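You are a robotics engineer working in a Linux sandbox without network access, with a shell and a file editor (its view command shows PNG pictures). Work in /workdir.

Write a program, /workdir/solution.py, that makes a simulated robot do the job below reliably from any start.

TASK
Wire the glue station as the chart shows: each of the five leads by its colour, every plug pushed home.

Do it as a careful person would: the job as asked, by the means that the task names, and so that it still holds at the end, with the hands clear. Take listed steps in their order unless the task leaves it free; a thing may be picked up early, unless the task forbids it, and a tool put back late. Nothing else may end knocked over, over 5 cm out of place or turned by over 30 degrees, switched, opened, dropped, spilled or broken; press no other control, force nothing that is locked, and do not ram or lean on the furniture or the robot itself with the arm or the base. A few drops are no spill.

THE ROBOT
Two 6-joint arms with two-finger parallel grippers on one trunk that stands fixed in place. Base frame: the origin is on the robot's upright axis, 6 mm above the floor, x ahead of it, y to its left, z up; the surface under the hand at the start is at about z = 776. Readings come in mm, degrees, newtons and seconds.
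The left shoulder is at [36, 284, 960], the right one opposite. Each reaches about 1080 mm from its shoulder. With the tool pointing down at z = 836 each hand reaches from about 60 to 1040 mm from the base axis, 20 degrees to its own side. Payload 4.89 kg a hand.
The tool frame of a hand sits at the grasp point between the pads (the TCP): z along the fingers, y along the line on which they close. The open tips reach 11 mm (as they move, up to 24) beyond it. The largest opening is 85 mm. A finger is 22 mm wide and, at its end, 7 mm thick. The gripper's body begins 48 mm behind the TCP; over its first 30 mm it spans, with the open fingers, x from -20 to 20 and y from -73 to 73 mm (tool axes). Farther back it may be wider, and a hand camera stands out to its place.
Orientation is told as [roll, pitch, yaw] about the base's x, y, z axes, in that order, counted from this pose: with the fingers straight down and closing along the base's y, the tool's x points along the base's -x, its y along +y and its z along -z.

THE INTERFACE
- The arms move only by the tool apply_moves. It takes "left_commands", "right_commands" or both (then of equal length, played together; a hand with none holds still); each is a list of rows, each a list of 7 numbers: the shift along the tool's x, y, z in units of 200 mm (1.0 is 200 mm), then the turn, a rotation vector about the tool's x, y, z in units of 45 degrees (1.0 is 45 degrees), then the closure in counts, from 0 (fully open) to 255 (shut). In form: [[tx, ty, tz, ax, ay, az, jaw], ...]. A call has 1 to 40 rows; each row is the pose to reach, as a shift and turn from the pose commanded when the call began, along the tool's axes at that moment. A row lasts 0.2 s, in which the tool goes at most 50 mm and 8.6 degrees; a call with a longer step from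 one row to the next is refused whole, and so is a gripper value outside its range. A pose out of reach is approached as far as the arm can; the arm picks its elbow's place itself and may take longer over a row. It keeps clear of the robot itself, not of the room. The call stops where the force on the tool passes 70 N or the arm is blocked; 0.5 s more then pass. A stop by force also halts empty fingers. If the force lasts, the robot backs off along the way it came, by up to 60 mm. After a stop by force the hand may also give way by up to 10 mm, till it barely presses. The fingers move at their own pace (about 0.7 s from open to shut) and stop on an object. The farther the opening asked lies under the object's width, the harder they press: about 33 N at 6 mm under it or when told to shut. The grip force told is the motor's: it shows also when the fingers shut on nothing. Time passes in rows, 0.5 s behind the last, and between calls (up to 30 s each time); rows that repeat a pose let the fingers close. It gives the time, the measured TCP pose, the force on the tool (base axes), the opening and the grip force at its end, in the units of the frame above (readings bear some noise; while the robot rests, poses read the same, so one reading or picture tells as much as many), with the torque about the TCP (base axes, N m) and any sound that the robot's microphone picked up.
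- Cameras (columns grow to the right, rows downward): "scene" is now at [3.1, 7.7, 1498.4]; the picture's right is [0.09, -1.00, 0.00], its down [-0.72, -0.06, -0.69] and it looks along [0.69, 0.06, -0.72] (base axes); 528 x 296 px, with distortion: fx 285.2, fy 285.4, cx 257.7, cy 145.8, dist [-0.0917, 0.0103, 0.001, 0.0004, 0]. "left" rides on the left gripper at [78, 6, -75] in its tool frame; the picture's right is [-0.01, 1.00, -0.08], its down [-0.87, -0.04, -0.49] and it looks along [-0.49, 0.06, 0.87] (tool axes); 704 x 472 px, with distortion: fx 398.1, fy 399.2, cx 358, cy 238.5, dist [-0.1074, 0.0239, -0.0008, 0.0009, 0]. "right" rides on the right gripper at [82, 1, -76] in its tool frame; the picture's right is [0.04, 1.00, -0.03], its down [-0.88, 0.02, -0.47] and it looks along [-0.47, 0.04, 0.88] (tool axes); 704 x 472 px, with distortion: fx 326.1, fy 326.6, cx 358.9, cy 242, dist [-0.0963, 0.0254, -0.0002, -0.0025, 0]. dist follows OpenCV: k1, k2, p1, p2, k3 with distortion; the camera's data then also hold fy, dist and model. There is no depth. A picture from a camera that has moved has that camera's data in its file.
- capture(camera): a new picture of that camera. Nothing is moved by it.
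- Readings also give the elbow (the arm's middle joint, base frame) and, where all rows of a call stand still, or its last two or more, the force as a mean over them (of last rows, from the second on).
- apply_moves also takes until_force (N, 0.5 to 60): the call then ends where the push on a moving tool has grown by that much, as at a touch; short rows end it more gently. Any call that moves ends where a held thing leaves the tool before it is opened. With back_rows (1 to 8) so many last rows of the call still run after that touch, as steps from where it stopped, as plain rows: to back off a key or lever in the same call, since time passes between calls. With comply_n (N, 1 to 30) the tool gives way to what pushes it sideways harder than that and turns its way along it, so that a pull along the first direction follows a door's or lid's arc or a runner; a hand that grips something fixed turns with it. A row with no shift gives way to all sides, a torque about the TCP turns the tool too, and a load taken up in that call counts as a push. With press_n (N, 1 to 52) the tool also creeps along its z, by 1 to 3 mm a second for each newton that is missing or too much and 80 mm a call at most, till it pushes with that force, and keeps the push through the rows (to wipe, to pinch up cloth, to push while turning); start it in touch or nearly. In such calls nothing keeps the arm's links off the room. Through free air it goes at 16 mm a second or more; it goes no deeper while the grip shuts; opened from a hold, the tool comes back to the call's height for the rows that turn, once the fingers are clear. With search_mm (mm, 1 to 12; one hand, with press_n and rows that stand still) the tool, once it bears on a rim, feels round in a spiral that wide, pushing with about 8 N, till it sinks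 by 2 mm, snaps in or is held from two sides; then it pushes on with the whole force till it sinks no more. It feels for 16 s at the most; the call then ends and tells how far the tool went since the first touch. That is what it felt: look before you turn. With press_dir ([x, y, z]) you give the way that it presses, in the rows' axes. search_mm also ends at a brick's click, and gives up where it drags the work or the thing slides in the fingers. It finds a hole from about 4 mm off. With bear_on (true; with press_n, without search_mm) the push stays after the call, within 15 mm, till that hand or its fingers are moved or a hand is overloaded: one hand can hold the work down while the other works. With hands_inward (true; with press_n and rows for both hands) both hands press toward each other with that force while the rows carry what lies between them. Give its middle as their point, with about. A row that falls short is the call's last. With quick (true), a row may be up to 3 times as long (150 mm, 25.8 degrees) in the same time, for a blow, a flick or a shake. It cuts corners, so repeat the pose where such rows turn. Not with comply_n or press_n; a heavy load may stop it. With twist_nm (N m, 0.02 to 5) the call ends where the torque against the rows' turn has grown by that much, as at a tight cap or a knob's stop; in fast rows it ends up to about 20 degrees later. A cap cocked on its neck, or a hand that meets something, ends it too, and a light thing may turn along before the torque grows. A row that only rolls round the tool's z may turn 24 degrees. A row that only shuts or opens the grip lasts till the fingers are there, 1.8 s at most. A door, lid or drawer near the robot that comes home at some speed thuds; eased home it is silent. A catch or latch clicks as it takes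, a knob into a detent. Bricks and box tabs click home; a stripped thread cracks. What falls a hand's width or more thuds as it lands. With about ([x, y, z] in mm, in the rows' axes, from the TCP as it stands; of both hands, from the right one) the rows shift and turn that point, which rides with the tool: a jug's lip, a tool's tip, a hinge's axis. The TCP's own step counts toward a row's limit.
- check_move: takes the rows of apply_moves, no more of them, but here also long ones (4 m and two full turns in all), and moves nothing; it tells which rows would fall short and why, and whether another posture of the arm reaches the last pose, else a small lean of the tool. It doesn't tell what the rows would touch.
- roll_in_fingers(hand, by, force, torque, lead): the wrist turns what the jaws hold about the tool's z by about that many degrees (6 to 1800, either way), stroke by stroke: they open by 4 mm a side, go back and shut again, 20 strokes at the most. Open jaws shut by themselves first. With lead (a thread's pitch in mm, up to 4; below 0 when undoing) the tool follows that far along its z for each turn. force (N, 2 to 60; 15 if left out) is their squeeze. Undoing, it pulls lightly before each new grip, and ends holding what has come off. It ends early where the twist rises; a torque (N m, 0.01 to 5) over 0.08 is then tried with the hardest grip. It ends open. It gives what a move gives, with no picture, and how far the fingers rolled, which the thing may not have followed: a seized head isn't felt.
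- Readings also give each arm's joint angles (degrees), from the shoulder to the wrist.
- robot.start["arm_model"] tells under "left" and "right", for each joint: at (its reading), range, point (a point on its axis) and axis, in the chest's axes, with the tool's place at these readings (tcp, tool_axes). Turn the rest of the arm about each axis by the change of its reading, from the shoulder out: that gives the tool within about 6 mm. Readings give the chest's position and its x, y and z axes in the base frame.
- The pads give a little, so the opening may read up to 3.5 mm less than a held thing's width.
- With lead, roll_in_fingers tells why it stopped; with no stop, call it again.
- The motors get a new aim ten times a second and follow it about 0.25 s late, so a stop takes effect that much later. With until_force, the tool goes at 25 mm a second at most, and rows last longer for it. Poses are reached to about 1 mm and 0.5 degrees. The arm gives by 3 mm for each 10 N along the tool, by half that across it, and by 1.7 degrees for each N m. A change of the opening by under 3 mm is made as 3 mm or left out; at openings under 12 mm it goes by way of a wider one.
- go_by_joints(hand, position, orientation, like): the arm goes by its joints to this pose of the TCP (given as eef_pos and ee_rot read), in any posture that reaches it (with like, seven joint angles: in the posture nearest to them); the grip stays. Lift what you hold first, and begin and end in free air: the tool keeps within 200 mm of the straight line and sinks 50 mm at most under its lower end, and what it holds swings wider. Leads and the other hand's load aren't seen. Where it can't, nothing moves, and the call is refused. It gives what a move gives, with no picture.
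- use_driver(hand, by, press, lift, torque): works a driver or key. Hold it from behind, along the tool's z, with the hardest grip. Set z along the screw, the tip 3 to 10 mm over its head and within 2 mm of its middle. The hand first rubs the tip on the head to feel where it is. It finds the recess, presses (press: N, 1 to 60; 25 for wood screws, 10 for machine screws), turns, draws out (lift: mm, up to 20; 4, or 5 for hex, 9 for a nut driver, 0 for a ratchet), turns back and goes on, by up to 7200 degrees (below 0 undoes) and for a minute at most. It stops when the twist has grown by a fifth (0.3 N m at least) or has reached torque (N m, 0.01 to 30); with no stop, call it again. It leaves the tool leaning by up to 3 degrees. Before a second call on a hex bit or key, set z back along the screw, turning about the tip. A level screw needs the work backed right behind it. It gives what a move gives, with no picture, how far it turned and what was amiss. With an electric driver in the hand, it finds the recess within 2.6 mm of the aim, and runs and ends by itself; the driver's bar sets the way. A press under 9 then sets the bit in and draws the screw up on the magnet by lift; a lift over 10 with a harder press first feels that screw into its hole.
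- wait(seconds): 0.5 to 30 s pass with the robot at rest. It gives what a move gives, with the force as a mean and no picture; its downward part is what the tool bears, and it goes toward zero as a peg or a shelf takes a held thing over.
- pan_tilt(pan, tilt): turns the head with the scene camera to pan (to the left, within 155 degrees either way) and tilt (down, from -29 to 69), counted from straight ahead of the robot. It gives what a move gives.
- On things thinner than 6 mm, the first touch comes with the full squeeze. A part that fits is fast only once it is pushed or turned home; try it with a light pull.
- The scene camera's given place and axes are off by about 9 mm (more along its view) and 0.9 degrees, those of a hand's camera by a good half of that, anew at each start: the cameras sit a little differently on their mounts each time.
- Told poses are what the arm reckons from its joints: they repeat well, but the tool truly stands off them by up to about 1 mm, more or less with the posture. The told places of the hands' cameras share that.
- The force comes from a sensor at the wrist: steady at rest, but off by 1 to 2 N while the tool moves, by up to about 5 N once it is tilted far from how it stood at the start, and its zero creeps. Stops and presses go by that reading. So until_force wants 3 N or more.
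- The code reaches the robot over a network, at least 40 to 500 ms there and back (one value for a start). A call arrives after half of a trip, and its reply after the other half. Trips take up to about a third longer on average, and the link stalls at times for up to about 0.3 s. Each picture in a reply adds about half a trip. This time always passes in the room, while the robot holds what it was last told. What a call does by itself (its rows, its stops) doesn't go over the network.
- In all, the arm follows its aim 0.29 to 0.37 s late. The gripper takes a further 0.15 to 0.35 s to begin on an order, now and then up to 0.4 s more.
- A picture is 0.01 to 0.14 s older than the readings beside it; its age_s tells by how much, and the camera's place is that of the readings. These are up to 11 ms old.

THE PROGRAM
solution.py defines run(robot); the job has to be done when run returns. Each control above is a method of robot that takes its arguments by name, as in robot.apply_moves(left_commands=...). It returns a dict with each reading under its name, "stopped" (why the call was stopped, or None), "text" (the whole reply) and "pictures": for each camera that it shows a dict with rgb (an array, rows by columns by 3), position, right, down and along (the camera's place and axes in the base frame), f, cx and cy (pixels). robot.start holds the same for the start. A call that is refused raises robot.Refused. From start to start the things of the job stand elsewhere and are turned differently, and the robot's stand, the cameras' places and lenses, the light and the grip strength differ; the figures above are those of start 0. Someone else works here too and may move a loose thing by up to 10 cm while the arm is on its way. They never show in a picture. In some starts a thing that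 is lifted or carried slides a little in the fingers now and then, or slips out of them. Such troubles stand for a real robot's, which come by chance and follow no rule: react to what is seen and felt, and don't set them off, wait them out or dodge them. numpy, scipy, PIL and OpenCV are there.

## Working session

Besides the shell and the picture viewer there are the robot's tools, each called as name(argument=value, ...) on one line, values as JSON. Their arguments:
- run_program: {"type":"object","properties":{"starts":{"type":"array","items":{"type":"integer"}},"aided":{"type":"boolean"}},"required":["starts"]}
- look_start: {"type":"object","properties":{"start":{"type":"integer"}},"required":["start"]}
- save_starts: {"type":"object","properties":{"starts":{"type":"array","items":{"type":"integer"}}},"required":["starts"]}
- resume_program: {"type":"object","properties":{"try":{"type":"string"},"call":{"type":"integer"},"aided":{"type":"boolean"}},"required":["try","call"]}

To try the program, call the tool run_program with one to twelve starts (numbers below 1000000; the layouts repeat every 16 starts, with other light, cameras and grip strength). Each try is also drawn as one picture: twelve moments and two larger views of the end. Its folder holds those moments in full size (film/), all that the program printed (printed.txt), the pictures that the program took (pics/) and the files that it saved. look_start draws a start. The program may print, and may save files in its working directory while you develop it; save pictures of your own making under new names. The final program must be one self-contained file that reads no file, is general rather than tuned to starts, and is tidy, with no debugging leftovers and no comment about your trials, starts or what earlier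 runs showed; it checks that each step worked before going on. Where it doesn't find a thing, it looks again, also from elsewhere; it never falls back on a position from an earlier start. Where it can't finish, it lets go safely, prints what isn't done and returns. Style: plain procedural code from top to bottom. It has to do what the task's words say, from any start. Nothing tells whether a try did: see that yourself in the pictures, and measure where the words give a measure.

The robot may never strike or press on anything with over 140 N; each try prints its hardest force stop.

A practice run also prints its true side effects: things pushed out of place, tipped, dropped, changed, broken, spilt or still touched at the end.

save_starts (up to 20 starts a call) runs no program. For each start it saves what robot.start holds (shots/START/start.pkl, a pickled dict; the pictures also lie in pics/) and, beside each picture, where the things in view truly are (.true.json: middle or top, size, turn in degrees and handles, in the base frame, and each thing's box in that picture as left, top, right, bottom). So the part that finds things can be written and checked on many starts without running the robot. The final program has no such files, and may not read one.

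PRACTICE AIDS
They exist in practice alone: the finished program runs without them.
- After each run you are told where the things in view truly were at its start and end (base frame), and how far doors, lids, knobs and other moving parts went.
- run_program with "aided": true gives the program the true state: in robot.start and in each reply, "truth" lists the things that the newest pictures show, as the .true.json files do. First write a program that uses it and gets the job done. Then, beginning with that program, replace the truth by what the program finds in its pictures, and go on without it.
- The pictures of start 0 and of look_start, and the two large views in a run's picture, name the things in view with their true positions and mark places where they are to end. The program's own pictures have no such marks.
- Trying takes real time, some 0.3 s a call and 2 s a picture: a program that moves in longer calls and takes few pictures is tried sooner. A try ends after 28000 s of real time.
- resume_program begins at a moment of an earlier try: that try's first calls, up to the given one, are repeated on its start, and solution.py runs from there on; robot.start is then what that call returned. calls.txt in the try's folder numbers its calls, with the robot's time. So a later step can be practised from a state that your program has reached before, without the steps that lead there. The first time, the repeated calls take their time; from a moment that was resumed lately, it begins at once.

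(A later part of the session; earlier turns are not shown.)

```bash
cd /workdir && cat src/h_grip.py src/i_work.py
```

```text
# ---------------------------------------------------------------- planning grips

def tip_depth(tilt, opening):
    """How far the fingers' lowest corners lie below the TCP."""
    reach = 24.5 - (opening - 11.6) ** 2 / 420
    return reach * np.cos(np.radians(tilt)) + 11 * abs(np.sin(np.radians(tilt)))


def pinch_pose(point, yaw, tilt, opening):
    """The pose in which the fingertips stand on the bench to either side of the point."""
    return point - 24 * np.sin(np.radians(tilt)) * heading(yaw) + tip_depth(tilt, opening) * UP, yaw, tilt


def hold_drop(plug, height, radius):
    """How far a plug that is taken with the TCP at this height will lie below the TCP once it is level."""
    sine, cosine = np.sin(np.radians(plug["pitch"])), np.cos(np.radians(plug["pitch"]))
    return (height - plug["raised"] - WORK_FRONT * sine) / cosine - radius


def work_point(plug):
    """Where the fingertips take a plug in order to plug it in."""
    tilt, pitch = WORK_TILT - plug["pitch"], np.radians(plug["pitch"])
    drop = hold_drop(plug, tip_depth(tilt, 13) + 1, PLUG_RADIUS)
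    behind = WORK_FRONT * np.cos(pitch) - drop * np.sin(pitch) - 24 * np.sin(np.radians(tilt))
    return plug["front"] - behind * heading(plug["yaw"])


def home_pose(job, hand, name, drop=21.0):
    """The pose in which a plug that is held drop mm below the TCP is home in this socket."""
    return job["sockets"][hand][name] - WORK_FRONT * heading(job["yaw"]) + drop * UP, job["yaw"], WORK_TILT


def open_sockets(job, colour):
    return [name for name in WIRING[colour] if name not in job["done"]]


def sockets_in_reach(job, hand, colour):
    return [name for name in open_sockets(job, colour)
            if arm_points(job, hand, shifted(home_pose(job, hand, name), 10 * heading(job["yaw"]))) is not None]


def room_to_grip(job, hand, pose, opening):
    """Whether the hand can come down to this pose, clear of the plugs that are already in."""
    above = shifted(pose, -70 * tool_axes(*pose[1:])[:, 2])
    points = np.linspace(hand_outline(pose, opening), hand_outline(above, opening), 4).reshape(-1, 3)
    for name in job["done"]:
        offset = points - job["sockets"][hand][name]
        if ((offset @ heading(job["yaw"]) > -48) & (abs(offset @ heading(job["yaw"] + 90)) < 25)
                & (offset[:, 2] < 15)).any():
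            return False
    return room_for(job, hand, pose, opening) and room_for(job, hand, above, opening)


def grip_choices(top, plug):
    """Ways to take a lead: (cost, point, heading of the lead there, mm behind the plug, turn, tilt, kind)."""
    yaw = plug["yaw"]
    choices = [(0, work_point(plug), yaw, 0, 0, WORK_TILT - plug["pitch"], "work")] * (plug["raised"] < 14)
    for flip, tilt, skew in itertools.product((0, 180), (0, 15, 30, -15), (0, -20, 20, -40, 40)):
        cost = flip / 180 + abs(tilt) / 10 + abs(skew) / 5
        for back in (0, 7, -7):
            point = plug["middle"] - back * heading(yaw)
            choices.append((10 + cost + abs(back) / 3, point, yaw, back, flip + skew, tilt, "body"))
    for number, (point, way) in list(enumerate(follow_cable(top, plug)))[2::2]:
        for flip, tilt, skew in itertools.product((0, 180), (0, 20), (0, -35, 35)):
            cost = 20 + number / 2 + flip / 180 + abs(tilt) / 10 + abs(skew) / 7
            choices.append((cost, point, way, 28 + 6 * number, flip + skew, tilt, "cable"))
    return choices


def choose_grip(job, hand, top, plug):
    """The best grip on a plug or its cable that leaves the fingers room, or None."""
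    things = clutter(top, plug)
    on_plug = things * stroke(top, [plug["front"], plug["middle"] - 14 * heading(plug["yaw"])], 12)
    tall = np.maximum(ndimage.grey_opening(things, 7), 0.15 * things) + 2 * on_plug
    crossed = (things * stroke(top, pin_line(plug), 30)).sum() > 40
    direct = bool(sockets_in_reach(job, hand, plug["colour"]))
    grips = []
    for cost, point, way, back, turn, tilt, kind in grip_choices(top, plug):
        yaw, skew = wrap(way + turn), np.radians(abs(wrap(2 * turn)) / 2)
        opening = (9 if kind == "cable" else 13) / np.cos(skew) + 22 * np.tan(skew) + 8
        s, t = np.mgrid[-12:12.1:2, -1:1:23j][..., None]
        footprint = point + s * heading(yaw) + t * (opening / 2 + 9) * heading(yaw + 90)
        cost += 250 * map_values(top, tall if kind == "body" else things, footprint).mean()
        cost += 30 * (1 - map_values(top, top["seen"], footprint).min()) + 10 * (kind == "work" and not direct)
        cost += 8 * sum(length((point - place)[:2]) < 10 and abs(yaw - angle) < 15 for place, angle in job["tried"])
        # Closing turns the lead into line with the fingers, which must not jam its ends against a device.
        flip = 180 * (turn > 90)
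        ends = point + np.outer([back - 26, back + 18 + PINS[plug["colour"]]], heading(yaw + flip))
        if not skew or back > 60 or row_place(job, ends)[0].min() > 3:
            grips.append({"cost": cost, "kind": kind, "point": at_height(point, job["table"][hand]), "yaw": yaw,
                          "tilt": tilt, "opening": opening, "back": back, "flip": flip,
                          "draw": (PINS[plug["colour"]] + 22) * (crossed and kind != "cable")})
    for grip in sorted(grips, key=lambda grip: grip["cost"]):
        grip["pose"] = pinch_pose(grip["point"], grip["yaw"], grip["tilt"], grip["opening"])
        if room_to_grip(job, hand, grip["pose"], grip["opening"]):
            return grip
    return None


def free_space(top, plug=None):
    """How far each place of the map lies from the nearest thing."""
    return ndimage.distance_transform_edt((cv2.blur(clutter(top, plug), (3, 3)) < 0.4) & (top["seen"] > 0))


def free_spot(job, hand, top, plug, grip):
    """The pose in which to lay a held lead down so that its plug is easy to take, or None."""
    space = free_space(top, plug)
    middles = np.array([row_point(job, before, along, job["table"][hand])
                        for before in np.arange(90, job["edge"] - 50, 15) for along in range(-360, 361, 15)])
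    pull = at_height(plug["middle"], job["table"][hand]) - middles
    spots = []
    for yaw in job["yaw"] + np.arange(-105, 106, 15):
        line = np.arange(-35, 16 + PINS[plug["colour"]], 10)[:, None, None] * heading(yaw)
        cost = (np.maximum(38 - map_values(top, space, middles + line).min(0), 0) + length(pull) / 25
                + abs(wrap(yaw - plug["yaw"])) / 25 + abs(yaw - job["yaw"]) / 40
                + np.maximum(140 - row_place(job, middles)[0], 0) / 8 + 20 * (length(pull) < 40))
        if grip["back"] > 60:
            cost += 150 * (1 - pull @ heading(yaw) / (length(pull) + 1))
        points = middles - grip["back"] * heading(yaw)
        cost += np.maximum(row_place(job, points)[0] - job["edge"] + 20, 0)
        spots += zip(cost, middles, points, itertools.repeat(yaw))
    takers = [taker for taker in SIDE if sockets_in_reach(job, taker, plug["colour"])]
    for _, middle, point, yaw in sorted(spots, key=lambda spot: spot[0])[:4000]:
        pose = pinch_pose(point, wrap(yaw + grip["flip"]), grip["tilt"], 13)
        if abs(pose[1] - grip["yaw"]) > 200:
            continue
        if any(all(room_to_grip(job, taker, pinch_pose(middle, yaw + spring, WORK_TILT, 21), 21)
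                   for spring in (-25, 25)) for taker in takers) and room_to_grip(job, hand, pose, 30):
            return pose
    return None


# ---------------------------------------------------------------- handling the leads

def opening_now(job, hand):
    return job["now"][hand + "_opening"]


def force_now(job, hand):
    return np.array(job["now"][hand + "_contact_force"], float)


def nudge(job, hand, shift, **options):
    return move(job, hand, [shifted(job["aim"][hand], shift)], **options)


def set_fingers(job, hand, opening):
    return nudge(job, hand, 0 * UP, opening=opening, rest=2)


def heard(job, sound, since):
    return any(sound in noise for noise in job["sounds"][since:])


def inspect_plug(job, hand, plug, grip):
    """Looks at a plug from close by; gives the map and the plug in it, which may be None."""
    target = at_height((plug["middle"] + grip["point"]) / 2, job["table"][hand] + PLUG_RADIUS)
    poses = (looking_pose(job, hand, target, grip["yaw"] + share * (job["yaw"] - grip["yaw"]), tilt, distance)
             for distance in (235 + grip["back"] / 2, 360) for tilt in (3, 15, 28) for share in (0, 0.3, 0.6, 1))
    pose = next((pose for pose in poses if room_for(job, hand, pose, WIDE)), None)
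    if pose is not None:
        travel(job, hand, pose, WIDE)
    top = scan(job, look(job, hand), target, (170, 170))
    return top, same_plug(top["plugs"], plug, 30)


def measure_lie(job, hand, top, plug):
    """Looks at a plug from both sides to see how far it dips its pin and how high it lies."""
    above, eyes, sights = job["aim"][hand], [top["eye"]], [plug]
    for side in (-90, 90):
        poses = (shifted(above, far * heading(plug["yaw"] + side)) for far in (110, 75, 40))
        for pose in itertools.islice((pose for pose in poses if room_for(job, hand, pose, WIDE)), 1):
            move(job, hand, [pose], rest=1)
            view = look(job, hand)
            seen = same_plug(find_plugs(top_view(job, view, plug["middle"], (70, 70)), plug["colour"]), plug, 20)
            if seen and abs(wrap(seen["yaw"] - plug["yaw"])) < 25:
                eyes.append(view["place"])
                sights.append(seen)
    if length(np.ptp(eyes, 0)) < 70:
        return
    lines = np.array([seen["middle"] for seen in sights]) - eyes
    axis = np.linalg.svd(np.cross(lines, heading([seen["yaw"] for seen in sights])))[2][-1]
    axis *= np.sign(axis @ heading(plug["yaw"]))
    pitch = float(np.clip(np.degrees(np.arcsin(-axis[2])), -20, 30))
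    lift = triangulate(np.array(eyes), lines)[0][2] - plug["middle"][2] - 14 * abs(axis[2])
    plug["pitch"] = pitch * (abs(pitch) > 2.5)
    plug["raised"] = float(lift * (lift > 3.5) + 28 * max(np.sin(np.radians(-plug["pitch"])), 0))
    plug["front"] = plug["front"] + lines[0] * plug["raised"] / lines[0, 2]


def let_go(job, hand):
    """Opens the fingers a little, draws them back along their own line and sheds any cable."""
    set_fingers(job, hand, max(opening_now(job, hand), 12) + 9)
    nudge(job, hand, -65 * tool_now(job, hand)[1][:, 2], step=18)
    if row_clearance(job, hand_outline(job["aim"][hand], WIDE)).min() > 3:
        set_fingers(job, hand, WIDE)


def take(job, hand, grip):
    """Grips a lead on the bench; gives the TCP's height above the bench, or None if nothing is held."""
    pose = grip["pose"]
    job["tried"].append((grip["point"], grip["yaw"]))
    if travel(job, hand, shifted(pose, 17 * UP), grip["opening"]):
        return None
    if move(job, hand, [shifted(pose, (4.8 if grip["kind"] == "body" else -5) * UP)], step=2.5, until_force=4):
        # The fingers grow longer as they close, so they need a little room above what they touched.
        early = job["aim"][hand][0][2] - pose[0][2]
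        room = 0.7 + tip_depth(grip["tilt"], 12) - tip_depth(grip["tilt"], grip["opening"])
        nudge(job, hand, room * UP)
        height = tip_depth(grip["tilt"], 12) + 0.7 + early * (early > 2)
    else:
        height = job["aim"][hand][0][2] - job["table"][hand]
    set_fingers(job, hand, SHUT)
    if opening_now(job, hand) < (0.6 if grip["kind"] == "cable" else 4):
        let_go(job, hand)
        return None
    # A pin under another cable is drawn out from under it before it is lifted.
    drawn = shifted(job["aim"][hand], 2 * UP - grip["draw"] * heading(grip["yaw"] + grip["flip"]))
    if grip["draw"] and room_to_grip(job, hand, drawn, 13):
        move(job, hand, [drawn], step=10)
    return height


def carry(job, hand, pose):
    """Carries a held lead low over the others to a pose; tells whether it is still held as before."""
    width, ends = opening_now(job, hand), []
    for position, yaw, tilt in (job["aim"][hand], pose):
        over = at_height(position, job["middle"][2] + 55)
        away = over - max(100 - row_place(job, over)[0], 0) * heading(job["yaw"])
        ends.append([(over, yaw, tilt), (away, yaw, tilt)])
    stopped = move(job, hand, ends[0] + ends[1][::-1] + [pose], step=25, rest=1)
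    return not stopped and opening_now(job, hand) > 0.7 * width


def lay_down(job, hand, pose):
    """Lays the held lead down at this pose and lets go."""
    if opening_now(job, hand) > 0.5 and carry(job, hand, shifted(pose, 18 * UP)):
        move(job, hand, [shifted(pose, 1.5 * UP)], step=3, until_force=4)
    let_go(job, hand)


# ---------------------------------------------------------------- plugging in

def short_of(job, hand, pose):
    return (pose[0] - tool_now(job, hand)[0]) @ heading(job["yaw"])


def push(job, hand, goal, limit, zero):
    """Pushes towards a pose with up to limit newtons over zero; tells whether the plug snapped home.

    A side load jams the pin, so each step also gives way to the sideways force.
    """
    ahead, since = heading(job["yaw"]), len(job["sounds"])
    for _ in range(40):
        force = force_now(job, hand) - zero
        load, snapped = -force @ ahead, heard(job, "snap", since)
        if load > (min(limit, 12) if snapped else limit) or short_of(job, hand, goal) < 0:
            break
        step = np.clip((limit + 2 - load) / 3, 0.7, 2.5)
        if nudge(job, hand, step * ahead + np.clip((force + load * ahead) / 7, -1.2, 1.2), rest=1):
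            break
    nudge(job, hand, min((force_now(job, hand) - zero) @ ahead, 0) / 3.2 * ahead)
    return heard(job, "snap", since)


def push_shoulder(job, hand, name, short):
    """Pushes a plug that is short of home from behind, with a finger on either side of its cable."""
    ahead, level = heading(job["yaw"]), home_pose(job, hand, name, 15.2)
    for behind in short + np.array([31, 39, 47]):
        set_fingers(job, hand, 22)
        move(job, hand, [shifted(level, -behind * ahead)], step=8)
        set_fingers(job, hand, 8)
        if opening_now(job, hand) < 10.5:
            break
    zero, since = force_now(job, hand), len(job["sounds"])
    move(job, hand, [shifted(level, -14 * ahead)], step=2, until_force=5)
    return push(job, hand, shifted(level, -14 * ahead), 58, zero) or heard(job, "snap", since)


def plug_in(job, hand, colour, name, drop):
    """Pushes the held plug into a socket and lets go; False if it missed the hole and is still held."""
    ahead, aside = heading(job["yaw"]), heading(job["yaw"] + 90)
    home = home_pose(job, hand, name, drop)
    clear = -(1.15 * PINS[colour] + 5) * ahead
    if not carry(job, hand, shifted(home, clear - 5 * ahead)):
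        return False
    for up, left in ((0.7, 0), (3.5, 0), (-2.2, 0), (6, 0), (0.7, 2.7), (0.7, -2.7)):
        aim = shifted(home, up * UP + left * aside)
        move(job, hand, [shifted(aim, clear)], rest=1)
        look(job, hand)  # DEV
        zero, since = force_now(job, hand), len(job["sounds"])
        move(job, hand, [aim], step=2, until_force=5)
        snapped = push(job, hand, shifted(aim, 4 * ahead), 23, zero) or heard(job, "snap", since)
        # A pin that has found the hole resists a light pull.
        if snapped or nudge(job, hand, -6 * ahead, step=0.8, until_force=5):
            job["snapped"][name] = snapped or push_shoulder(job, hand, name, max(short_of(job, hand, home), 0))
            let_go(job, hand)
            look(job, hand)  # DEV
            return True
        move(job, hand, [shifted(aim, clear)], step=8)
        if opening_now(job, hand) < 10:
            break
    return False


def plug_gap(job, hand, view, name, colour):
    """How far the plug in a socket stands out, in mm: infinite if there is none, None if it is out of view."""
    socket, ahead = job["sockets"][hand][name], heading(job["yaw"])
    sight = socket - view["place"]
    if length(sight[:2]) > -0.8 * sight[2] or not in_sight(view, socket - np.outer([-5, 20, 50], ahead)).all():
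        return None
    gaps = np.arange(-3.0, 28)
    scores = plug_likeness(top_view(job, view, socket - 40 * ahead, (110, 90)), colour,
                           socket - np.outer(gaps + 15, ahead), job["yaw"])
    dbg("GAP", name, gaps[scores.argmax()], round(scores.max(), 2))  # DEV
    return gaps[scores > scores.max() - 0.03].mean() if scores.max() > 0.6 else np.inf


def check_sockets(job):
    """Looks at the plugs that were put in; strikes off those that are gone and gives the others' gaps."""
    colours = {name: colour for colour in WIRING for name in WIRING[colour] if name in job["done"]}
    gaps = dict.fromkeys(colours, np.inf)
    for aside, (name, colour) in itertools.product((0, 60), sorted(
            colours.items(), key=lambda item: job["sockets"]["left"][item[0]][1])):
        hand = "left" if job["sockets"]["left"][name][1] > 0 else "right"
        target = job["sockets"][hand][name] + (50 - aside) * heading(job["yaw"] + 90)
        poses = (looking_pose(job, hand, target, job["yaw"], tilt, 270) for tilt in (-8, 0, 8, 14))
        pose = next((pose for pose in poses if room_for(job, hand, pose, WIDE)), None)
        if gaps[name] < np.inf or pose is None:
            continue
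        travel(job, hand, pose, WIDE)
        view = look(job, hand)
        for other in (other for other in colours if gaps[other] == np.inf):
            gap = plug_gap(job, hand, view, other, colours[other])
            gaps[other] = np.inf if gap is None else gap
    job["done"] = {name for name in gaps if gaps[name] < np.inf}
    return {name: gaps[name] for name in job["done"]}
```

```bash
cd /workdir && cat src/y_job.py src/z_run.py src/g_survey.py dev/wrap.py
```

```text
# ---------------------------------------------------------------- the job

def new_job(robot):
    """Everything that is known about the robot and the station."""
    job = {"robot": robot, "now": dict(robot.start), "sounds": [], "sockets": {hand: {} for hand in SIDE},
           "done": set(), "snapped": {}, "tried": [], "doubts": [], "setbacks": [], "hand": "right",
           "table": {}, "arms": {}, "aim": {}, "lean": {}, "jaw": {}, "mount": {}, "camera": {}}
    for hand in SIDE:
        job["arms"][hand] = {key: np.array(value, float) for key, value in robot.start["arm_model"][hand].items()}
        job["aim"][hand] = (None, 0.0, 0.0)
        job["aim"][hand] = pose_now(job, hand)
        job["lean"][hand], job["jaw"][hand], job["mount"][hand] = 0.0, 0.0, np.zeros(6)
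        position, axes = tool_now(job, hand)
        job["camera"][hand] = (np.array(robot.start["pictures"][hand]["position"]) - position) @ axes
    return job

def survey(job):
    """Measures the sockets and the bench; tells whether that worked."""
    if not find_timer(job):
        return False
    for hand in SIDE:
        if not any(survey_side(job, hand, back) for back in (0, 30, 60)) or not feel_table(job, hand):
            return False
    share_sockets(job)
    return True


def loose_plugs(job, top, least):
    """The plugs in the map that still have to go in, in the order in which to take them.

    Plugs close to the devices come first, before other leads hang over them. Then it goes lead by lead.
    """
    def belief(plug):
        return plug["score"] - 0.15 * sum(length(plug["middle"] - place) < 15 for place in job["doubts"])

    def turn(plug):
        colour = plug["colour"]
        return (list(WIRING).index(colour) + 5 * len(open_sockets(job, colour)) + 30 * max(1.1 - belief(plug), 0)
                - 12 * (row_place(job, plug["middle"])[0] < 85) + row_place(job, plug["middle"])[0] / 1000
                + 3 * max(job["setbacks"].count(colour) - 3, 0))

    plugs = []
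    for colour in WIRING:
        own = [plug for plug in top["plugs"] if plug["colour"] == colour and belief(plug) > least]
        plugs += sorted(own, key=belief, reverse=True)[:len(open_sockets(job, colour))]
    return sorted(plugs, key=turn)


def socket_for(job, hand, plug, plugs):
    """The socket in this hand's reach that keeps the lead's two ends from crossing, or None."""
    names = sockets_in_reach(job, hand, plug["colour"])
    for other in plugs:
        if other is not plug and other["colour"] == plug["colour"]:
            leftward = heading(plug["yaw"] + 90) + heading(other["yaw"] + 90)
            names = names[::-1] if (other["middle"] - plug["middle"]) @ leftward > 0 else names
    return next(iter(names), None)


def work_on(job, hand, top, plug, grip, name):
    """Puts a plug into the named socket, or else lays it where that is easier; tells whether it is in."""
    near, close = inspect_plug(job, hand, plug, grip) if grip["back"] < 130 else (top, plug)
    grip = close and choose_grip(job, hand, near, close)
    if grip and grip["kind"] == "work" and name:
        measure_lie(job, hand, near, close)
        grip = choose_grip(job, hand, near, close)
    height = grip and take(job, hand, grip)
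    if not height or (grip["kind"] != "cable" and opening_now(job, hand) < 10.5):
        job["doubts"].append(plug["middle"])
    if not height:
        return False
    square = height < tip_depth(grip["tilt"], 12) + 6 and 10.5 < opening_now(job, hand) < 15
    if grip["kind"] == "work" and name and square:
        if plug_in(job, hand, plug["colour"], name, hold_drop(close, height, opening_now(job, hand) / 2)):
            job["done"].add(name)
            return True
    lay_down(job, hand, free_spot(job, hand, top, plug, grip) or grip["pose"])
    return False


def next_step(job, misses):
    """Looks over the bench and works on the next plug; tells whether there was one to work on."""
    if misses:
        job["hand"] = OTHER[job["hand"]]
    top = overview(job, job["hand"], misses // 2)
    plugs = loose_plugs(job, top, 0.95 if misses < 4 else 0.7)
    for plug in plugs:
        grips = [(hand, choose_grip(job, hand, top, plug)) for hand in SIDE]
        grips = [(grip["cost"] + SIDE[hand] * (plug["yaw"] / 90 - plug["middle"][1] / 200), hand, grip)
                 for hand, grip in grips if grip]
        if grips:
            _, hand, grip = min(grips)
            job["hand"] = hand
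            dbg("PLUG", plug["colour"], plug["middle"], round(plug["yaw"]), round(plug["score"], 2))  # DEV
            if not work_on(job, hand, top, plug, grip, socket_for(job, hand, plug, plugs)):
                job["setbacks"].append(plug["colour"])
            return True
    return False


def wire(job):
    """Works until every plug is in and has been seen there, or nothing more can be done."""
    misses, since = 0, len(job["sounds"])
    for _ in range(32):
        misses = 0 if next_step(job, misses) else misses + 1
        if len(job["done"]) == 2 * len(WIRING) or heard(job, "pop", since):
            since = len(job["sounds"])
            check_sockets(job)
        if len(job["done"]) == 2 * len(WIRING) or misses > 2 * len(OVERVIEWS):
            return


def run(robot):
    job = new_job(robot)
    if survey(job):
        wire(job)
    for hand in SIDE:
        park(job, hand)
    for colour in WIRING:
        for name in WIRING[colour]:
            if name not in job["done"]:
                print(f"Not done: the {colour} lead is not plugged into {name}.")
            elif not job["snapped"][name]:
                print(f"Not done: the {colour} plug in {name} did not snap home.")

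# ---------------------------------------------------------------- surveying the station

def note_row(job, sockets):
    """Takes the row's middle and the way that it faces from the sockets."""
    x, y, _ = np.array(list(sockets.values())).T
    job["middle"] = np.mean([sockets[name] for name in TIMER], 0)
    job["yaw"] = -float(np.degrees(np.arctan(np.polyfit(y, x, 1)[0])))


def believable(job, mount, sockets, names):
    """Whether a fit found these sockets level, where the row was seen, with the camera on its mount."""
    return (all(name in sockets for name in names) and length(mount[:3]) < 35 and length(mount[3:]) < 4
            and np.ptp([sockets[name][2] for name in names]) < 8
            and length(sockets[TIMER[2]] - job["middle"]) < 60)


def find_timer(job):
    """Looks over the bench from high up until three views agree on the timer's five sockets."""
    sightings = []
    for x, y, yaw in ((430, 260, 20), (520, 170, 8), (500, 200, 28), (420, 300, 35), (500, 280, 10),
                      (540, 160, -8), (540, 240, 20)):
        for hand, side in SIDE.items():
            move(job, hand, [(np.array([x, side * y, 1090.0]), -side * yaw, 22.0)], WIDE, rest=1)
            view = look(job, hand)
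            spots = five_spots(view, 790)
            if spots is not None:
                sightings.append((view["place"], spots))
        points = timer_from(sightings)
        if points is not None:
            note_row(job, dict(zip(TIMER, points)))
            return True
    return False


def view_row(job, hand, along, yaw, tilt, distance):
    """Looks at a place in the row of sockets, from farther off if need be; gives a list of views."""
    target = row_point(job, 0, SIDE[hand] * along, job["middle"][2])
    for more in (0, 40, 80, 120):
        pose = looking_pose(job, hand, target, job["yaw"] + SIDE[hand] * yaw, tilt, distance + more)
        if room_for(job, hand, shifted(pose, 12 * heading(job["yaw"])), WIDE):
            move(job, hand, [pose], WIDE, rest=2)
            return [look(job, hand)]
    return []


def survey_side(job, hand, back):
    """Calibrates one hand's camera and measures the timer and the devices on that side."""
    park(job, OTHER[hand])
    job["mount"][hand] = np.zeros(6)
    views, marks = [], []
    for yaw, tilt, distance in ((-10, 35, 290), (-35, 28, 270), (10, 38, 270), (-20, 40, 300), (0, 25, 300)):
        for view in view_row(job, hand, 0, yaw, tilt, distance + back) if len(views) < 3 else []:
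            five = timer_rings(view, job["middle"], job["yaw"])
            if five is not None:
                marks += [(len(views), name, pixel) for name, pixel in zip(TIMER, project(view, five))]
                views.append(view)
                sockets = dict(zip(TIMER, five))
    if len(views) < 2:
        return False
    mount, sockets = measure_sockets(views, *adjust(views, marks, sockets), job["yaw"])
    if not believable(job, mount, sockets, TIMER):
        return False
    note_row(job, sockets)
    for along, yaw, tilt, distance in ((40, 0, 35, 170), (150, -35, 30, 200), (150, -10, 10, 200),
                                       (170, 25, 35, 200), (240, 0, 35, 160), (320, -20, 10, 210),
                                       (330, 0, 42, 250), (390, 0, 35, 170), (360, 35, 30, 200)):
        views += view_row(job, hand, along, yaw, tilt, distance + back)
    mount, sockets = measure_sockets(views, mount, sockets, job["yaw"])
    if not believable(job, mount, sockets, TIMER):
        return False
    note_row(job, sockets)
    side = row_point(job, 0, SIDE[hand] * 390, job["middle"][2])
    found = lone_sockets([remounted(view, mount) for view in views], side, job["yaw"])
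    sockets.update(name_sockets(found, DEVICES[hand]))
    mount, sockets = measure_sockets(views, mount, sockets, job["yaw"])
    if not believable(job, mount, sockets, TIMER + DEVICES[hand]):
        return False
    note_row(job, sockets)
    job["mount"][hand] = mount
    job["sockets"][hand] = sockets
    return True


def share_sockets(job):
    """Gives each hand the sockets that only the other has measured, allowing for the arms' offset."""
    for hand in SIDE:
        own, others = job["sockets"][hand], job["sockets"][OTHER[hand]]
        offset = np.mean([own[name] - others[name] for name in TIMER], 0)
        own.update({name: place + offset for name, place in others.items() if name not in own})


def overview(job, hand, variant=0):
    """A map of the whole bench; each variant looks from another place."""
    before, along, yaw, tilt, distance = OVERVIEWS[variant % len(OVERVIEWS)]
    z = job["table"][hand] + PLUG_RADIUS
    target = row_point(job, before, SIDE[hand] * along, z)
    poses = (looking_pose(job, hand, target, job["yaw"] + SIDE[hand] * (yaw - turn), tilt + lean, distance - nearer)
             for lean in (0, 10, 20) for turn in (0, 20, 40) for nearer in (0, 60))
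    pose = next((pose for pose in poses if room_for(job, hand, pose, WIDE)), None)
    if pose is not None:
        travel(job, hand, pose, WIDE)
    view = look(job, hand)
    if "edge" not in job:
        job["edge"] = bench_edge(job, view)
    return scan(job, view, row_point(job, 160, 0, z), (290, 620))


def feel_table(job, hand):
    """Finds the bench's height by touching a free spot with the fingertips."""
    job["table"][hand] = job["middle"][2] - SOCKET_HEIGHT
    top = overview(job, hand)
    space = free_space(top)
    spots = [row_point(job, before, SIDE[hand] * along, job["table"][hand])
             for before in range(100, 261, 20) for along in range(-40, 261, 20)]
    for spot in sorted(spots, key=lambda spot: -map_values(top, space, spot[None])[0]):
        pose = pinch_pose(spot, job["yaw"] - SIDE[hand] * 45, WORK_TILT, 13)
        if room_for(job, hand, pose, 13):
            travel(job, hand, shifted(pose, 14 * UP), 13)
            touched = move(job, hand, [shifted(pose, -16 * UP)], step=2, until_force=4)
            job["table"][hand] += job["aim"][hand][0][2] - pose[0][2]
            move(job, hand, [shifted(pose, 80 * UP)])
            return bool(touched)
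    return False



# ======== dev logging
import pickle as _pk, time as _tm, builtins as _bi, traceback as _tb
np.set_printoptions(precision=1, suppress=True, linewidth=200)
_LOG = []
_T0 = _tm.time()
_JOB = {}
def dbg(*a):
    with open('trace.txt', 'a') as f: _bi.print(*a, file=f)
_call0 = call
_N = [0]
def call(job, control, **kw):
    _JOB['job'] = job
    r = _call0(job, control, **kw); _N[0] += 1
    if control == 'capture':
        c = kw['camera']; p = dict(r['pictures'][c])
        p['png'] = cv2.imencode('.png', np.asarray(p.pop('rgb')))[1]
        st = _pk.dumps({k: v for k, v in job.items() if k not in ('robot', 'now')} | {'now': {k: v for k, v in job['now'].items() if k != 'pictures'}})
        _LOG.append(dict(cam=c, pic=p, tag=_tb.extract_stack()[-3].name, call=_N[0], job=st, truth=r.get('truth')))
        dbg(f'  #{_N[0]} pic {len(_LOG)-1} {c} {_LOG[-1]["tag"]}')
    elif control == 'apply_moves':
        h = 'left' if 'left_commands' in kw else 'right'
        dbg(f"  #{_N[0]} t={r['time_s']:.0f}/{_tm.time()-_T0:.0f} {_tb.extract_stack()[-3].name} {h} n={len(kw[h+'_commands'])}", r[h+'_eef_pos'], r[h+'_ee_rot'], 'F', r[h+'_contact_force'], 'op', r[h+'_opening'], ('HEARD ' + str(r['heard'])) if r.get('heard') else '', (r['stopped'] or '')[:75])
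    return r
def _short(x):
    if isinstance(x, dict): return '{..}' if 'rgb' in x or 'robot' in x or 'points' in x else '{' + ', '.join(f'{k}:{_short(v)}' for k, v in x.items() if k not in ('pose','front')) + '}'
    if isinstance(x, (list, tuple)): return '(' + ', '.join(_short(v) for v in x[:12]) + ')'
    if isinstance(x, np.ndarray): return str(x) if x.size < 16 else f'<{x.shape}>'
    if isinstance(x, (float, np.floating)): return f'{x:.2f}'
    return str(x)
def _traced(name):
    f = globals()[name]
    def g(*a, **k):
        r = f(*a, **k); dbg(name, _short([x for x in a[1:] if name=='measure_lie' or not isinstance(x,dict)]), '->', _short(r)); return r
    globals()[name] = g
for _n in '''find_timer survey_side feel_table work_on inspect_plug choose_grip take plug_in lay_down push push_shoulder measure_lie check_sockets'''.split():
    if _n in globals(): _traced(_n)
_run0 = run
def run(robot):
    try:
        _run0(robot)
    except Exception:
        dbg(_tb.format_exc()); raise
    finally:
        job = _JOB.get('job', {})
        _pk.dump(_LOG, open('log.pkl', 'wb'))
        _pk.dump({k: v for k, v in job.items() if k not in ('robot', 'now')}, open('job.pkl', 'wb'))
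```

```bash
cd /workdir && cat src/f_plugs.py && cat dt.py && cat held.py && cat mkres.py
```

```text
# ---------------------------------------------------------------- seeing the leads


def ramp(value, low, high):
    return np.clip((value - low) / (high - low), 0, 1)


def lead_colours(rgb):
    """How much each pixel of a white-balanced map shows each lead's colour."""
    hue, saturation, value = cv2.split(cv2.cvtColor(rgb, cv2.COLOR_RGB2HSV))
    saturation = saturation * value / (value + 0.15)
    layers = {colour: ramp(saturation, 0.7 * least, 1.3 * least) * (abs(wrap(hue - tone)) < spread)
              for colour, (tone, spread, least) in HUES.items()}
    ground = ndimage.grey_closing(cv2.blur(value, (3, 3)), 37) + 0.01
    layers["black"] = ramp(value / ground, 0.62, 0.45) * (1 - sum(layers.values())) * (ground > 0.5)
    shows = {}
    for colour, layer in layers.items():
        # Gaps are bridged where another cable crosses, or where a black plug's top face shines.
        cover = ndimage.maximum_filter(sum(layers[other] for other in HUES if other != colour), 3)
        cover = np.maximum(cover, ramp(value / ground, 0.85, 0.7) * (colour == "black"))
        bridged = cv2.morphologyEx(layer, cv2.MORPH_CLOSE, cv2.getStructuringElement(cv2.MORPH_ELLIPSE, (13, 13)))
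        narrow = ndimage.grey_opening(cv2.blur(layer, (9, 9)), 37) < 0.5
        shows[colour] = np.maximum(layer, np.minimum(bridged, cover)) * narrow
    return shows


def top_view(job, view, middle, half):
    """A level map around middle, a pixel a mm, with the leads' colours."""
    y, x = np.mgrid[-half[1]:half[1] + 1, -half[0]:half[0] + 1]
    points = middle + np.stack([x, y, 0 * x], -1)
    before, _ = row_place(job, points)
    seen = in_sight(view, points)
    rgb = cv2.GaussianBlur(sample(view["rgb"], project(view, points)), (0, 0), 0.6)
    bench = rgb[seen & (before > 10) & (before < job["edge"])]
    if len(bench):
        rgb = rgb / np.median(bench[bench.sum(1) >= np.median(bench.sum(1))] + 1, 0)
    inside = seen & (before > -70) & (before < job["edge"])
    shows = {colour: np.float32(layer * inside) for colour, layer in lead_colours(rgb).items()}
    return {"points": points, "seen": np.float32(seen), "shows": shows, "value": rgb.max(2),
            "eye": view["place"], "rgb": rgb}


def bench_edge(job, view):
    """How far before the devices the bench ends."""
    before, along = np.mgrid[240:460, -250:251:10]
    points = (row_point(job, 0, 0, job["middle"][2] - SOCKET_HEIGHT)
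              - before[..., None] * heading(job["yaw"]) + along[..., None] * heading(job["yaw"] + 90))
    brightness = np.median(sample(view["grey"], project(view, points)), 1)
    drop = 1 - brightness[4:] / (brightness[:-4] + 1)
    return float(before[np.argmax(drop > 0.5 * drop.max()) + 3, 0])


def map_values(top, layer, points):
    pixels = (points - top["points"][0, 0])[..., :2]
    return ndimage.map_coordinates(layer, [pixels[..., 1], pixels[..., 0]], order=1)


def plug_likeness(top, colour, middles, yaw):
    """How much the map looks like plug bodies with these middles that point this way."""
    slant = ((middles - top["eye"]) / (top["eye"] - middles)[:, 2:])[:, None]
    aside = heading(yaw + 90) * np.hypot(1, slant @ heading(yaw + 90))[..., None]
    bulge = heading(yaw) * 4 * abs(slant @ heading(yaw))[..., None]

    def part(lengths, widths, shift=0):
        s, t = (np.reshape(grid, (-1, 1)) for grid in np.meshgrid(lengths, widths))
        return map_values(top, top["shows"][colour], middles[:, None] + s * heading(yaw) + t * aside + shift)

    body = part([-12, -8, -4, 0, 4, 8, 12], [-5, -3, 3, 5]).mean(1)
    flanks = part([-12, -6, 0, 6, 12], [-9, -7.5, 7.5, 9]).mean(1)
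    front = part([15, 17, 19], [-4, 0, 4], bulge).mean(1)
    neck = part([-18, -21], [-1.5, 1.5]).mean(1) - part([-17, -20], [-6, 6], -bulge).mean(1)
    behind, ahead = (np.min([part([way * s], np.arange(-w, w + 1)).max(1)
                             for s, w in ((24, 3), (28, 7), (32, 10))], 0) for way in (-1, 1))
    return body - 0.45 * flanks - 0.4 * front + 0.2 * neck + 0.2 * behind - 0.15 * ahead


def true_yaw(top, middle, yaw):
    """The heading near yaw along which the body's faces and edges run."""
    s, t = np.mgrid[-10:10.1:1, -10:10.1:0.5][..., None]
    ways = yaw + np.arange(-12, 12.1, 1)
    patches = [np.log(map_values(top, top["value"], middle + s * heading(way) + t * heading(way + 90)) + 0.1)
               for way in ways]
    return wrap(ways[np.argmin([abs(patch - np.median(patch, 0)).mean() for patch in patches])])


def body_front(top, colour, middle, yaw):
    """Where the plug's body ends and its pin begins."""
    slant = (middle - top["eye"]) / (top["eye"] - middle)[2]
    s, t = np.mgrid[6:24:0.5, -4:4.1:2][..., None]
    strips = map_values(top, top["shows"][colour], middle + s * heading(yaw) + t * heading(yaw + 90))
    end = 6 + 0.5 * np.minimum.accumulate((strips > 0.4).sum(1) >= 4).sum()
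    return middle + np.clip(end - 4 * max(slant @ heading(yaw), 0), 10, 18) * heading(yaw)


def find_plugs(top, colour):
    """The plugs of one colour that lie wholly in a map, the clearest first."""
    thick = cv2.distanceTransform(np.uint8(cv2.blur(top["shows"][colour], (3, 3)) > 0.5), cv2.DIST_L2, 5) > 3.9
    thick &= ndimage.minimum_filter(top["seen"], 41, mode="constant") > 0
    middles = top["points"][::2, ::2][thick[::2, ::2]]
    yaws = np.arange(0, 360, 10.0)
    scores = np.array([plug_likeness(top, colour, middles, yaw) for yaw in yaws])
    plugs = []
    while scores.size and scores.max() > 0.7:
        way, place = np.unravel_index(scores.argmax(), scores.shape)
        near = middles[place] + np.mgrid[-2.5:2.6:0.5, -2.5:2.6:0.5, 0:1].reshape(3, -1).T
        ways = yaws[way] + np.arange(-14, 14.1, 2)
        fine = np.array([plug_likeness(top, colour, near, yaw) for yaw in ways])
        weight = np.exp((fine - fine.max()) / 0.015)
        middle = np.average(near, 0, weight.sum(0))
        yaw = true_yaw(top, middle, np.average(ways, 0, weight.sum(1)))
        plugs.append({"colour": colour, "middle": middle, "yaw": yaw, "score": fine.max(),
                      "front": body_front(top, colour, middle, yaw), "pitch": 0.0, "raised": 0.0})
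        offset = middles - middle
        scores[:, (abs(offset @ heading(yaw)) < 26) & (abs(offset @ heading(yaw + 90)) < 10)] = 0
    return sorted(plugs, key=lambda plug: -plug["score"])


def on_device(job, view, point):
    """Whether what the view shows at this point of the bench is a device's front, or a plug in it."""
    sight, ahead = (point - view["place"]) / length(point - view["place"]), heading(job["yaw"])
    before, _ = row_place(job, point)
    face = point + sight * before / max(sight @ ahead, 0.05)
    sockets = job["sockets"]["left"]
    return (before < 3 and any(length((face - socket)[:2]) < 40 for socket in sockets.values())
            or any(length(np.cross(sockets[name] - 15 * ahead - point, sight)) < 10 for name in job["done"]))


def scan(job, view, middle, half):
    """A map of the bench with the plugs that lie on it."""
    top = top_view(job, view, middle, half)
    top["plugs"] = [plug for colour in WIRING for plug in find_plugs(top, colour)
                    if not on_device(job, view, plug["middle"])]
    return top


def same_plug(plugs, plug, within):
    """The one of the plugs that best matches this one, or None."""
    near = [other for other in plugs if other["colour"] == plug["colour"] and other["score"] > plug["score"] - 0.4
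            and length(other["middle"] - plug["middle"]) < within]
    return max(near, key=lambda other: other["score"] - length(other["middle"] - plug["middle"]) / 30, default=None)


def follow_cable(top, plug):
    """Places 6 mm apart along the cable behind a plug, each with the heading back to the plug."""
    layer = cv2.GaussianBlur(top["shows"][plug["colour"]], (0, 0), 1.8)
    point, yaw, trail = plug["middle"] - 22 * heading(plug["yaw"]), plug["yaw"], []
    turns, reach = np.arange(-80, 81, 5), np.array([4, 8, 12, 16])[:, None, None]
    while len(trail) < 60:
        values = map_values(top, layer, point - reach * heading(yaw + turns)).mean(0)
        best = np.argmax(values - (turns / 140) ** 2)
        if values[best] < 0.17:
            break
        yaw = wrap(yaw + turns[best])
        point = point - 6 * heading(yaw)
        trail.append((point, yaw))
    return trail


def stroke(top, points, width):
    """A mask of the map that covers a line through the points."""
    pixels = np.int32(np.round((np.array(points) - top["points"][0, 0])[:, :2]))
    return cv2.polylines(np.zeros_like(top["seen"]), [pixels], False, 1.0, width)


def pin_line(plug):
    return [plug["front"], plug["front"] + PINS[plug["colour"]] * heading(plug["yaw"])]


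def clutter(top, plug=None):
    """Where something lies on the bench, other than this plug and the nearest part of its cable."""
    layers = dict(top["shows"])
    shaded = ndimage.maximum_filter(sum(layers[colour] for colour in HUES), 9) > 0.5
    layers["black"] = ramp(layers["black"], 0.5, 1) * ~shaded
    pins = [stroke(top, pin_line(other), 6) for other in top["plugs"] if other is not plug and other["score"] > 1]
    if plug:
        rear = plug["middle"] - 12 * heading(plug["yaw"])
        cable = stroke(top, [rear] + [point for point, _ in follow_cable(top, plug)], 10)
        layers[plug["colour"]] = layers[plug["colour"]] * (1 - cable) * (1 - stroke(top, [rear, plug["front"]], 17))
        layers["black"] = layers["black"] * (1 - stroke(top, [rear] + pin_line(plug), 22))
    return np.float32(np.clip(sum(list(layers.values()) + pins), 0, 1))


import sys,pickle,cv2,numpy as np,glob
from mont import mont
from lib import *
np.set_printoptions(precision=1,suppress=True,linewidth=200)
def load(run): return pickle.load(open(f'runs/{run}/log.pkl','rb'))
def endjob(run): return pickle.load(open(f'runs/{run}/job.pkl','rb'))
def vj(e):
    job=pickle.loads(e['job']);p=dict(e['pic']);p['rgb']=cv2.imdecode(p['png'],1)
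    if e['cam']=='scene': return make_view(p),job
    v=make_view(p,job['mount'][e['cam']]);v['tool']=tool_now(job,e['cam']);return v,job
def bgr(v): return np.ascontiguousarray(v['rgb'][:,:,::-1].astype(np.uint8))
def lab(im,t,flip=True):
    im=np.ascontiguousarray(im[::-1,::-1] if flip else im);cv2.putText(im,str(t),(5,im.shape[0]-8),0,0.7,(255,0,255),2);return im
if __name__=='__main__':
    cols,scale=int(sys.argv[1]),float(sys.argv[2]);ims=[]
    for a in sys.argv[3:]:
        if '_' in a: L=load(a);continue
        e=L[int(a)];ims.append(lab(bgr(vj(e)[0]),f"{a} {e['cam']} {e['tag']}",e['cam']!='scene'))
    cv2.imwrite('v/a.png',mont(ims,cols,scale))
from dt import *
def held(e):
    v,job=vj(e);h=e['cam'];tcp=tool_now(job,h)[0]
    P=[x for x in e['truth'] or [] if x['name'].endswith('plug')]
    if not P: return None
    x=min(P,key=lambda x:length(np.array(x['centre'])-tcp-heading(job['yaw'])*15+20*UP))
    n=min(job['sockets'][h],key=lambda n:length(job['sockets'][h][n]-tcp));d=np.array(x['centre'])-job['sockets'][h][n]
    c=x['name'].split()[0];fr=(np.array(x['centre'])-tcp)@heading(job['yaw'])+x['size'][2]*(0.5-PINS[c]/(PINS[c]+41))
    return f"{h[0]} {c} {n[:7]} tilt{x['tilt']} lat{d@heading(job['yaw']+90):.1f} z{d[2]:.1f} fr{fr:.1f}"
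if __name__=='__main__':
  for r in sys.argv[1:]:
    L=load(r);print(r)
    for i,e in enumerate(L):
        if e['tag']=='plug_in' and L[i-1]['tag']!='plug_in': print('  ',i,held(e),'|',' '.join((held(L[i+1]) or '').split()[-4:]))
import sys,pickle,base64,zlib
# mkres.py body.py RUN:pic ...
S={}
for a in sys.argv[2:]:
    r,i=a.split(':');e=pickle.load(open(f'runs/{r}/log.pkl','rb'))[int(i)];j=pickle.loads(e['job']);S[j['now']['time_s']]=e['job'];print(a,'call',e['call'],j['now']['time_s'])
open('dev/m2.py','w').write(f'''
import pickle,base64,zlib
def resume(robot):
    S=pickle.loads(zlib.decompress(base64.b64decode({base64.b64encode(zlib.compress(pickle.dumps(S)))!r})))
    job=pickle.loads(S[min(S,key=lambda t:abs(t-robot.start['time_s']))]);job['robot']=robot;job['now'].update(robot.start)
    for h in SIDE:
        if length(job['aim'][h][0]-tool_now(job,h)[0])>2: job['aim'][h]=pose_now(job,h)
    return job
'''+open('src/z_run.py').read()+open(sys.argv[1]).read())
```

```bash
cd /workdir && sed -i 's/raised:(\[\\d.\]+)/raised:(-?[\\d.]+)/' summ.py && python summ.py 013
```

```text
013_start0 648/707 30r.yel b | 32r.yel b | 34r.yel p7/0 w COUNT | 40l.yel w sh toy c | 46r.blu w turnt | 52r.blu w TABLE | 58r.gre w curin | 64r.gre w LAMP | 70l.red w VALVE | 76l.red c40(3.2) | 78l.red w glue  | 84l.bla w power | 90l.bla w POWER | CHECK -1 -3 -3 -2 -3 0 -3 -3 -3 -1
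013_start1 996/1121 30r.yel b(16.1) !carry:left#76 | 32r.yel b | 34r.yel w COUNT | 40r.yel p3/0 w toy c | 46r.blu p3/0 w turnt | 52r.blu w TABLE | 58r.gre wd curin | 64r.gre w sh LAMP | 70l.red b-MISS | 72l.red c100(2.3) | 74l.red w sh VALVE | 80l.red w glue  | 86l.bla !nudge:F 114#386 bd-MISS | 88l.bla bd-MISS | 92l.bla bd | 94l.bla w POWER | 102l.bla c124(2.3) | 104l.bla p-4/2 w-MISS | 108l.bla wd-MISS | 112l.bla p-7/3 w-MISS | 116l.bla p-9/5 w !carry:F 80#522 x0 power-FAIL | 120l.bla w power | CHECK -3 -2 -3 -2 -3 -2 -1 4 -3 -2
013_start11 861/959 30r.yel c304(2.0) | 31l.yel UNSEEN | 33l.bla UNSEEN | 35l.yel w toy c | 41l.red w VALVE | 47l.yel w COUNT | 53l.blu bd | 55l.blu p7/0 w turnt | 61r.blu wd sh TABLE | 67l.red c88(2.8) | 69r.red p3/0 w sh glue  | 75r.gre w sh curin | 81r.gre w !nudge:left #404 SH-FAIL LAMP | 87l.bla w power | 93l.bla w POWER | CHECK -2 -2 -2 4 2 -2 -2 0 -3 -2
013_start15 813/917 30r.yel b-MISS | 32r.yel c52(2.3) | 34r.yel w COUNT | 39l.red c88(2.1) | 41l.yel p3/0 w toy c | 47r.blu w turnt | 53r.blu w TABLE | 59r.gre wd curin | 65r.gre w LAMP | 71l.red bd | 73l.red w VALVE | 79r.red w x6 glue -FAIL | 88r.red p-11/5 b | 92r.red p-15/7 w glue  | 98l.bla w power | 104l.bla wd POWER | CHECK -3 -2 -3 -3 -0 -2 -2 -3 -2 9
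013_start2 983/1250 30r.yel b | 32l.red c88(2.0) | 34r.yel w SH-FAIL toy c | 40r.yel c64(2.4) | 42r.yel b | 44r.yel w SH-FAIL COUNT | 50r.blu c64(3.1) | 52r.blu bd-MISS | 54r.blu bd(20.7) !lay_down:left #244 | 56r.blu bd(9.2) !thud#257 | 58r.gre w curin | 64r.gre w sh LAMP | 70r.red p-13/7 wd SH-FAIL x6 glue  | 81l.red bd | 83l.red w sh VALVE | 89l.bla w power | 95l.bla w SH-FAIL POWER | 101r.blu p5/0 w sh TABLE
013_start3 1142/1462 30r.blu b | 32l.red b | 34r.yel b | 36r.yel w sh COUNT | 42r.yel bd | 44r.yel bd | 46r.yel bd | 48r.blu b | 50r.yel w sh toy c | 56r.blu p4/0 w sh turnt | 62r.blu bd | 64r.blu p-11/5 w sh x3 TABLE | 72r.gre p3/0 w SH-FAIL curin | 78r.gre p3/0 w SH-FAIL LAMP | 84l.red b | 86r.red wd sh VALVE | 92r.red w SH-FAIL glue  | 98l.bla w sh power | 104l.bla w SH-FAIL POWER | CHECK -2 -2 -2 -2 2 3 -3 | 121r.gre UNSEEN | 127r.blu !travel:F 92#684 c40-MISS
013_start5 1159/1333 30r.yel b | 32l.red c100-MISS | 34r.yel wd SH-FAIL COUNT | 40l.yel p-4/2 wd-MISS | 44l.yel b | 46l.yel w SH-FAIL toy c | 52r.blu w sh turnt | 58r.blu w sh TABLE | 64r.gre w SH-FAIL curin | 70r.gre w sh LAMP | 76r.red p3/0 w(14.0) sh VALVE | 82l.bla p5/0 w sh POWER | 88r.bla wd(14.3) | 90l.bla p3/0 w SH-FAIL power | 100r.red c184-MISS | 110l.red UNSEEN
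```

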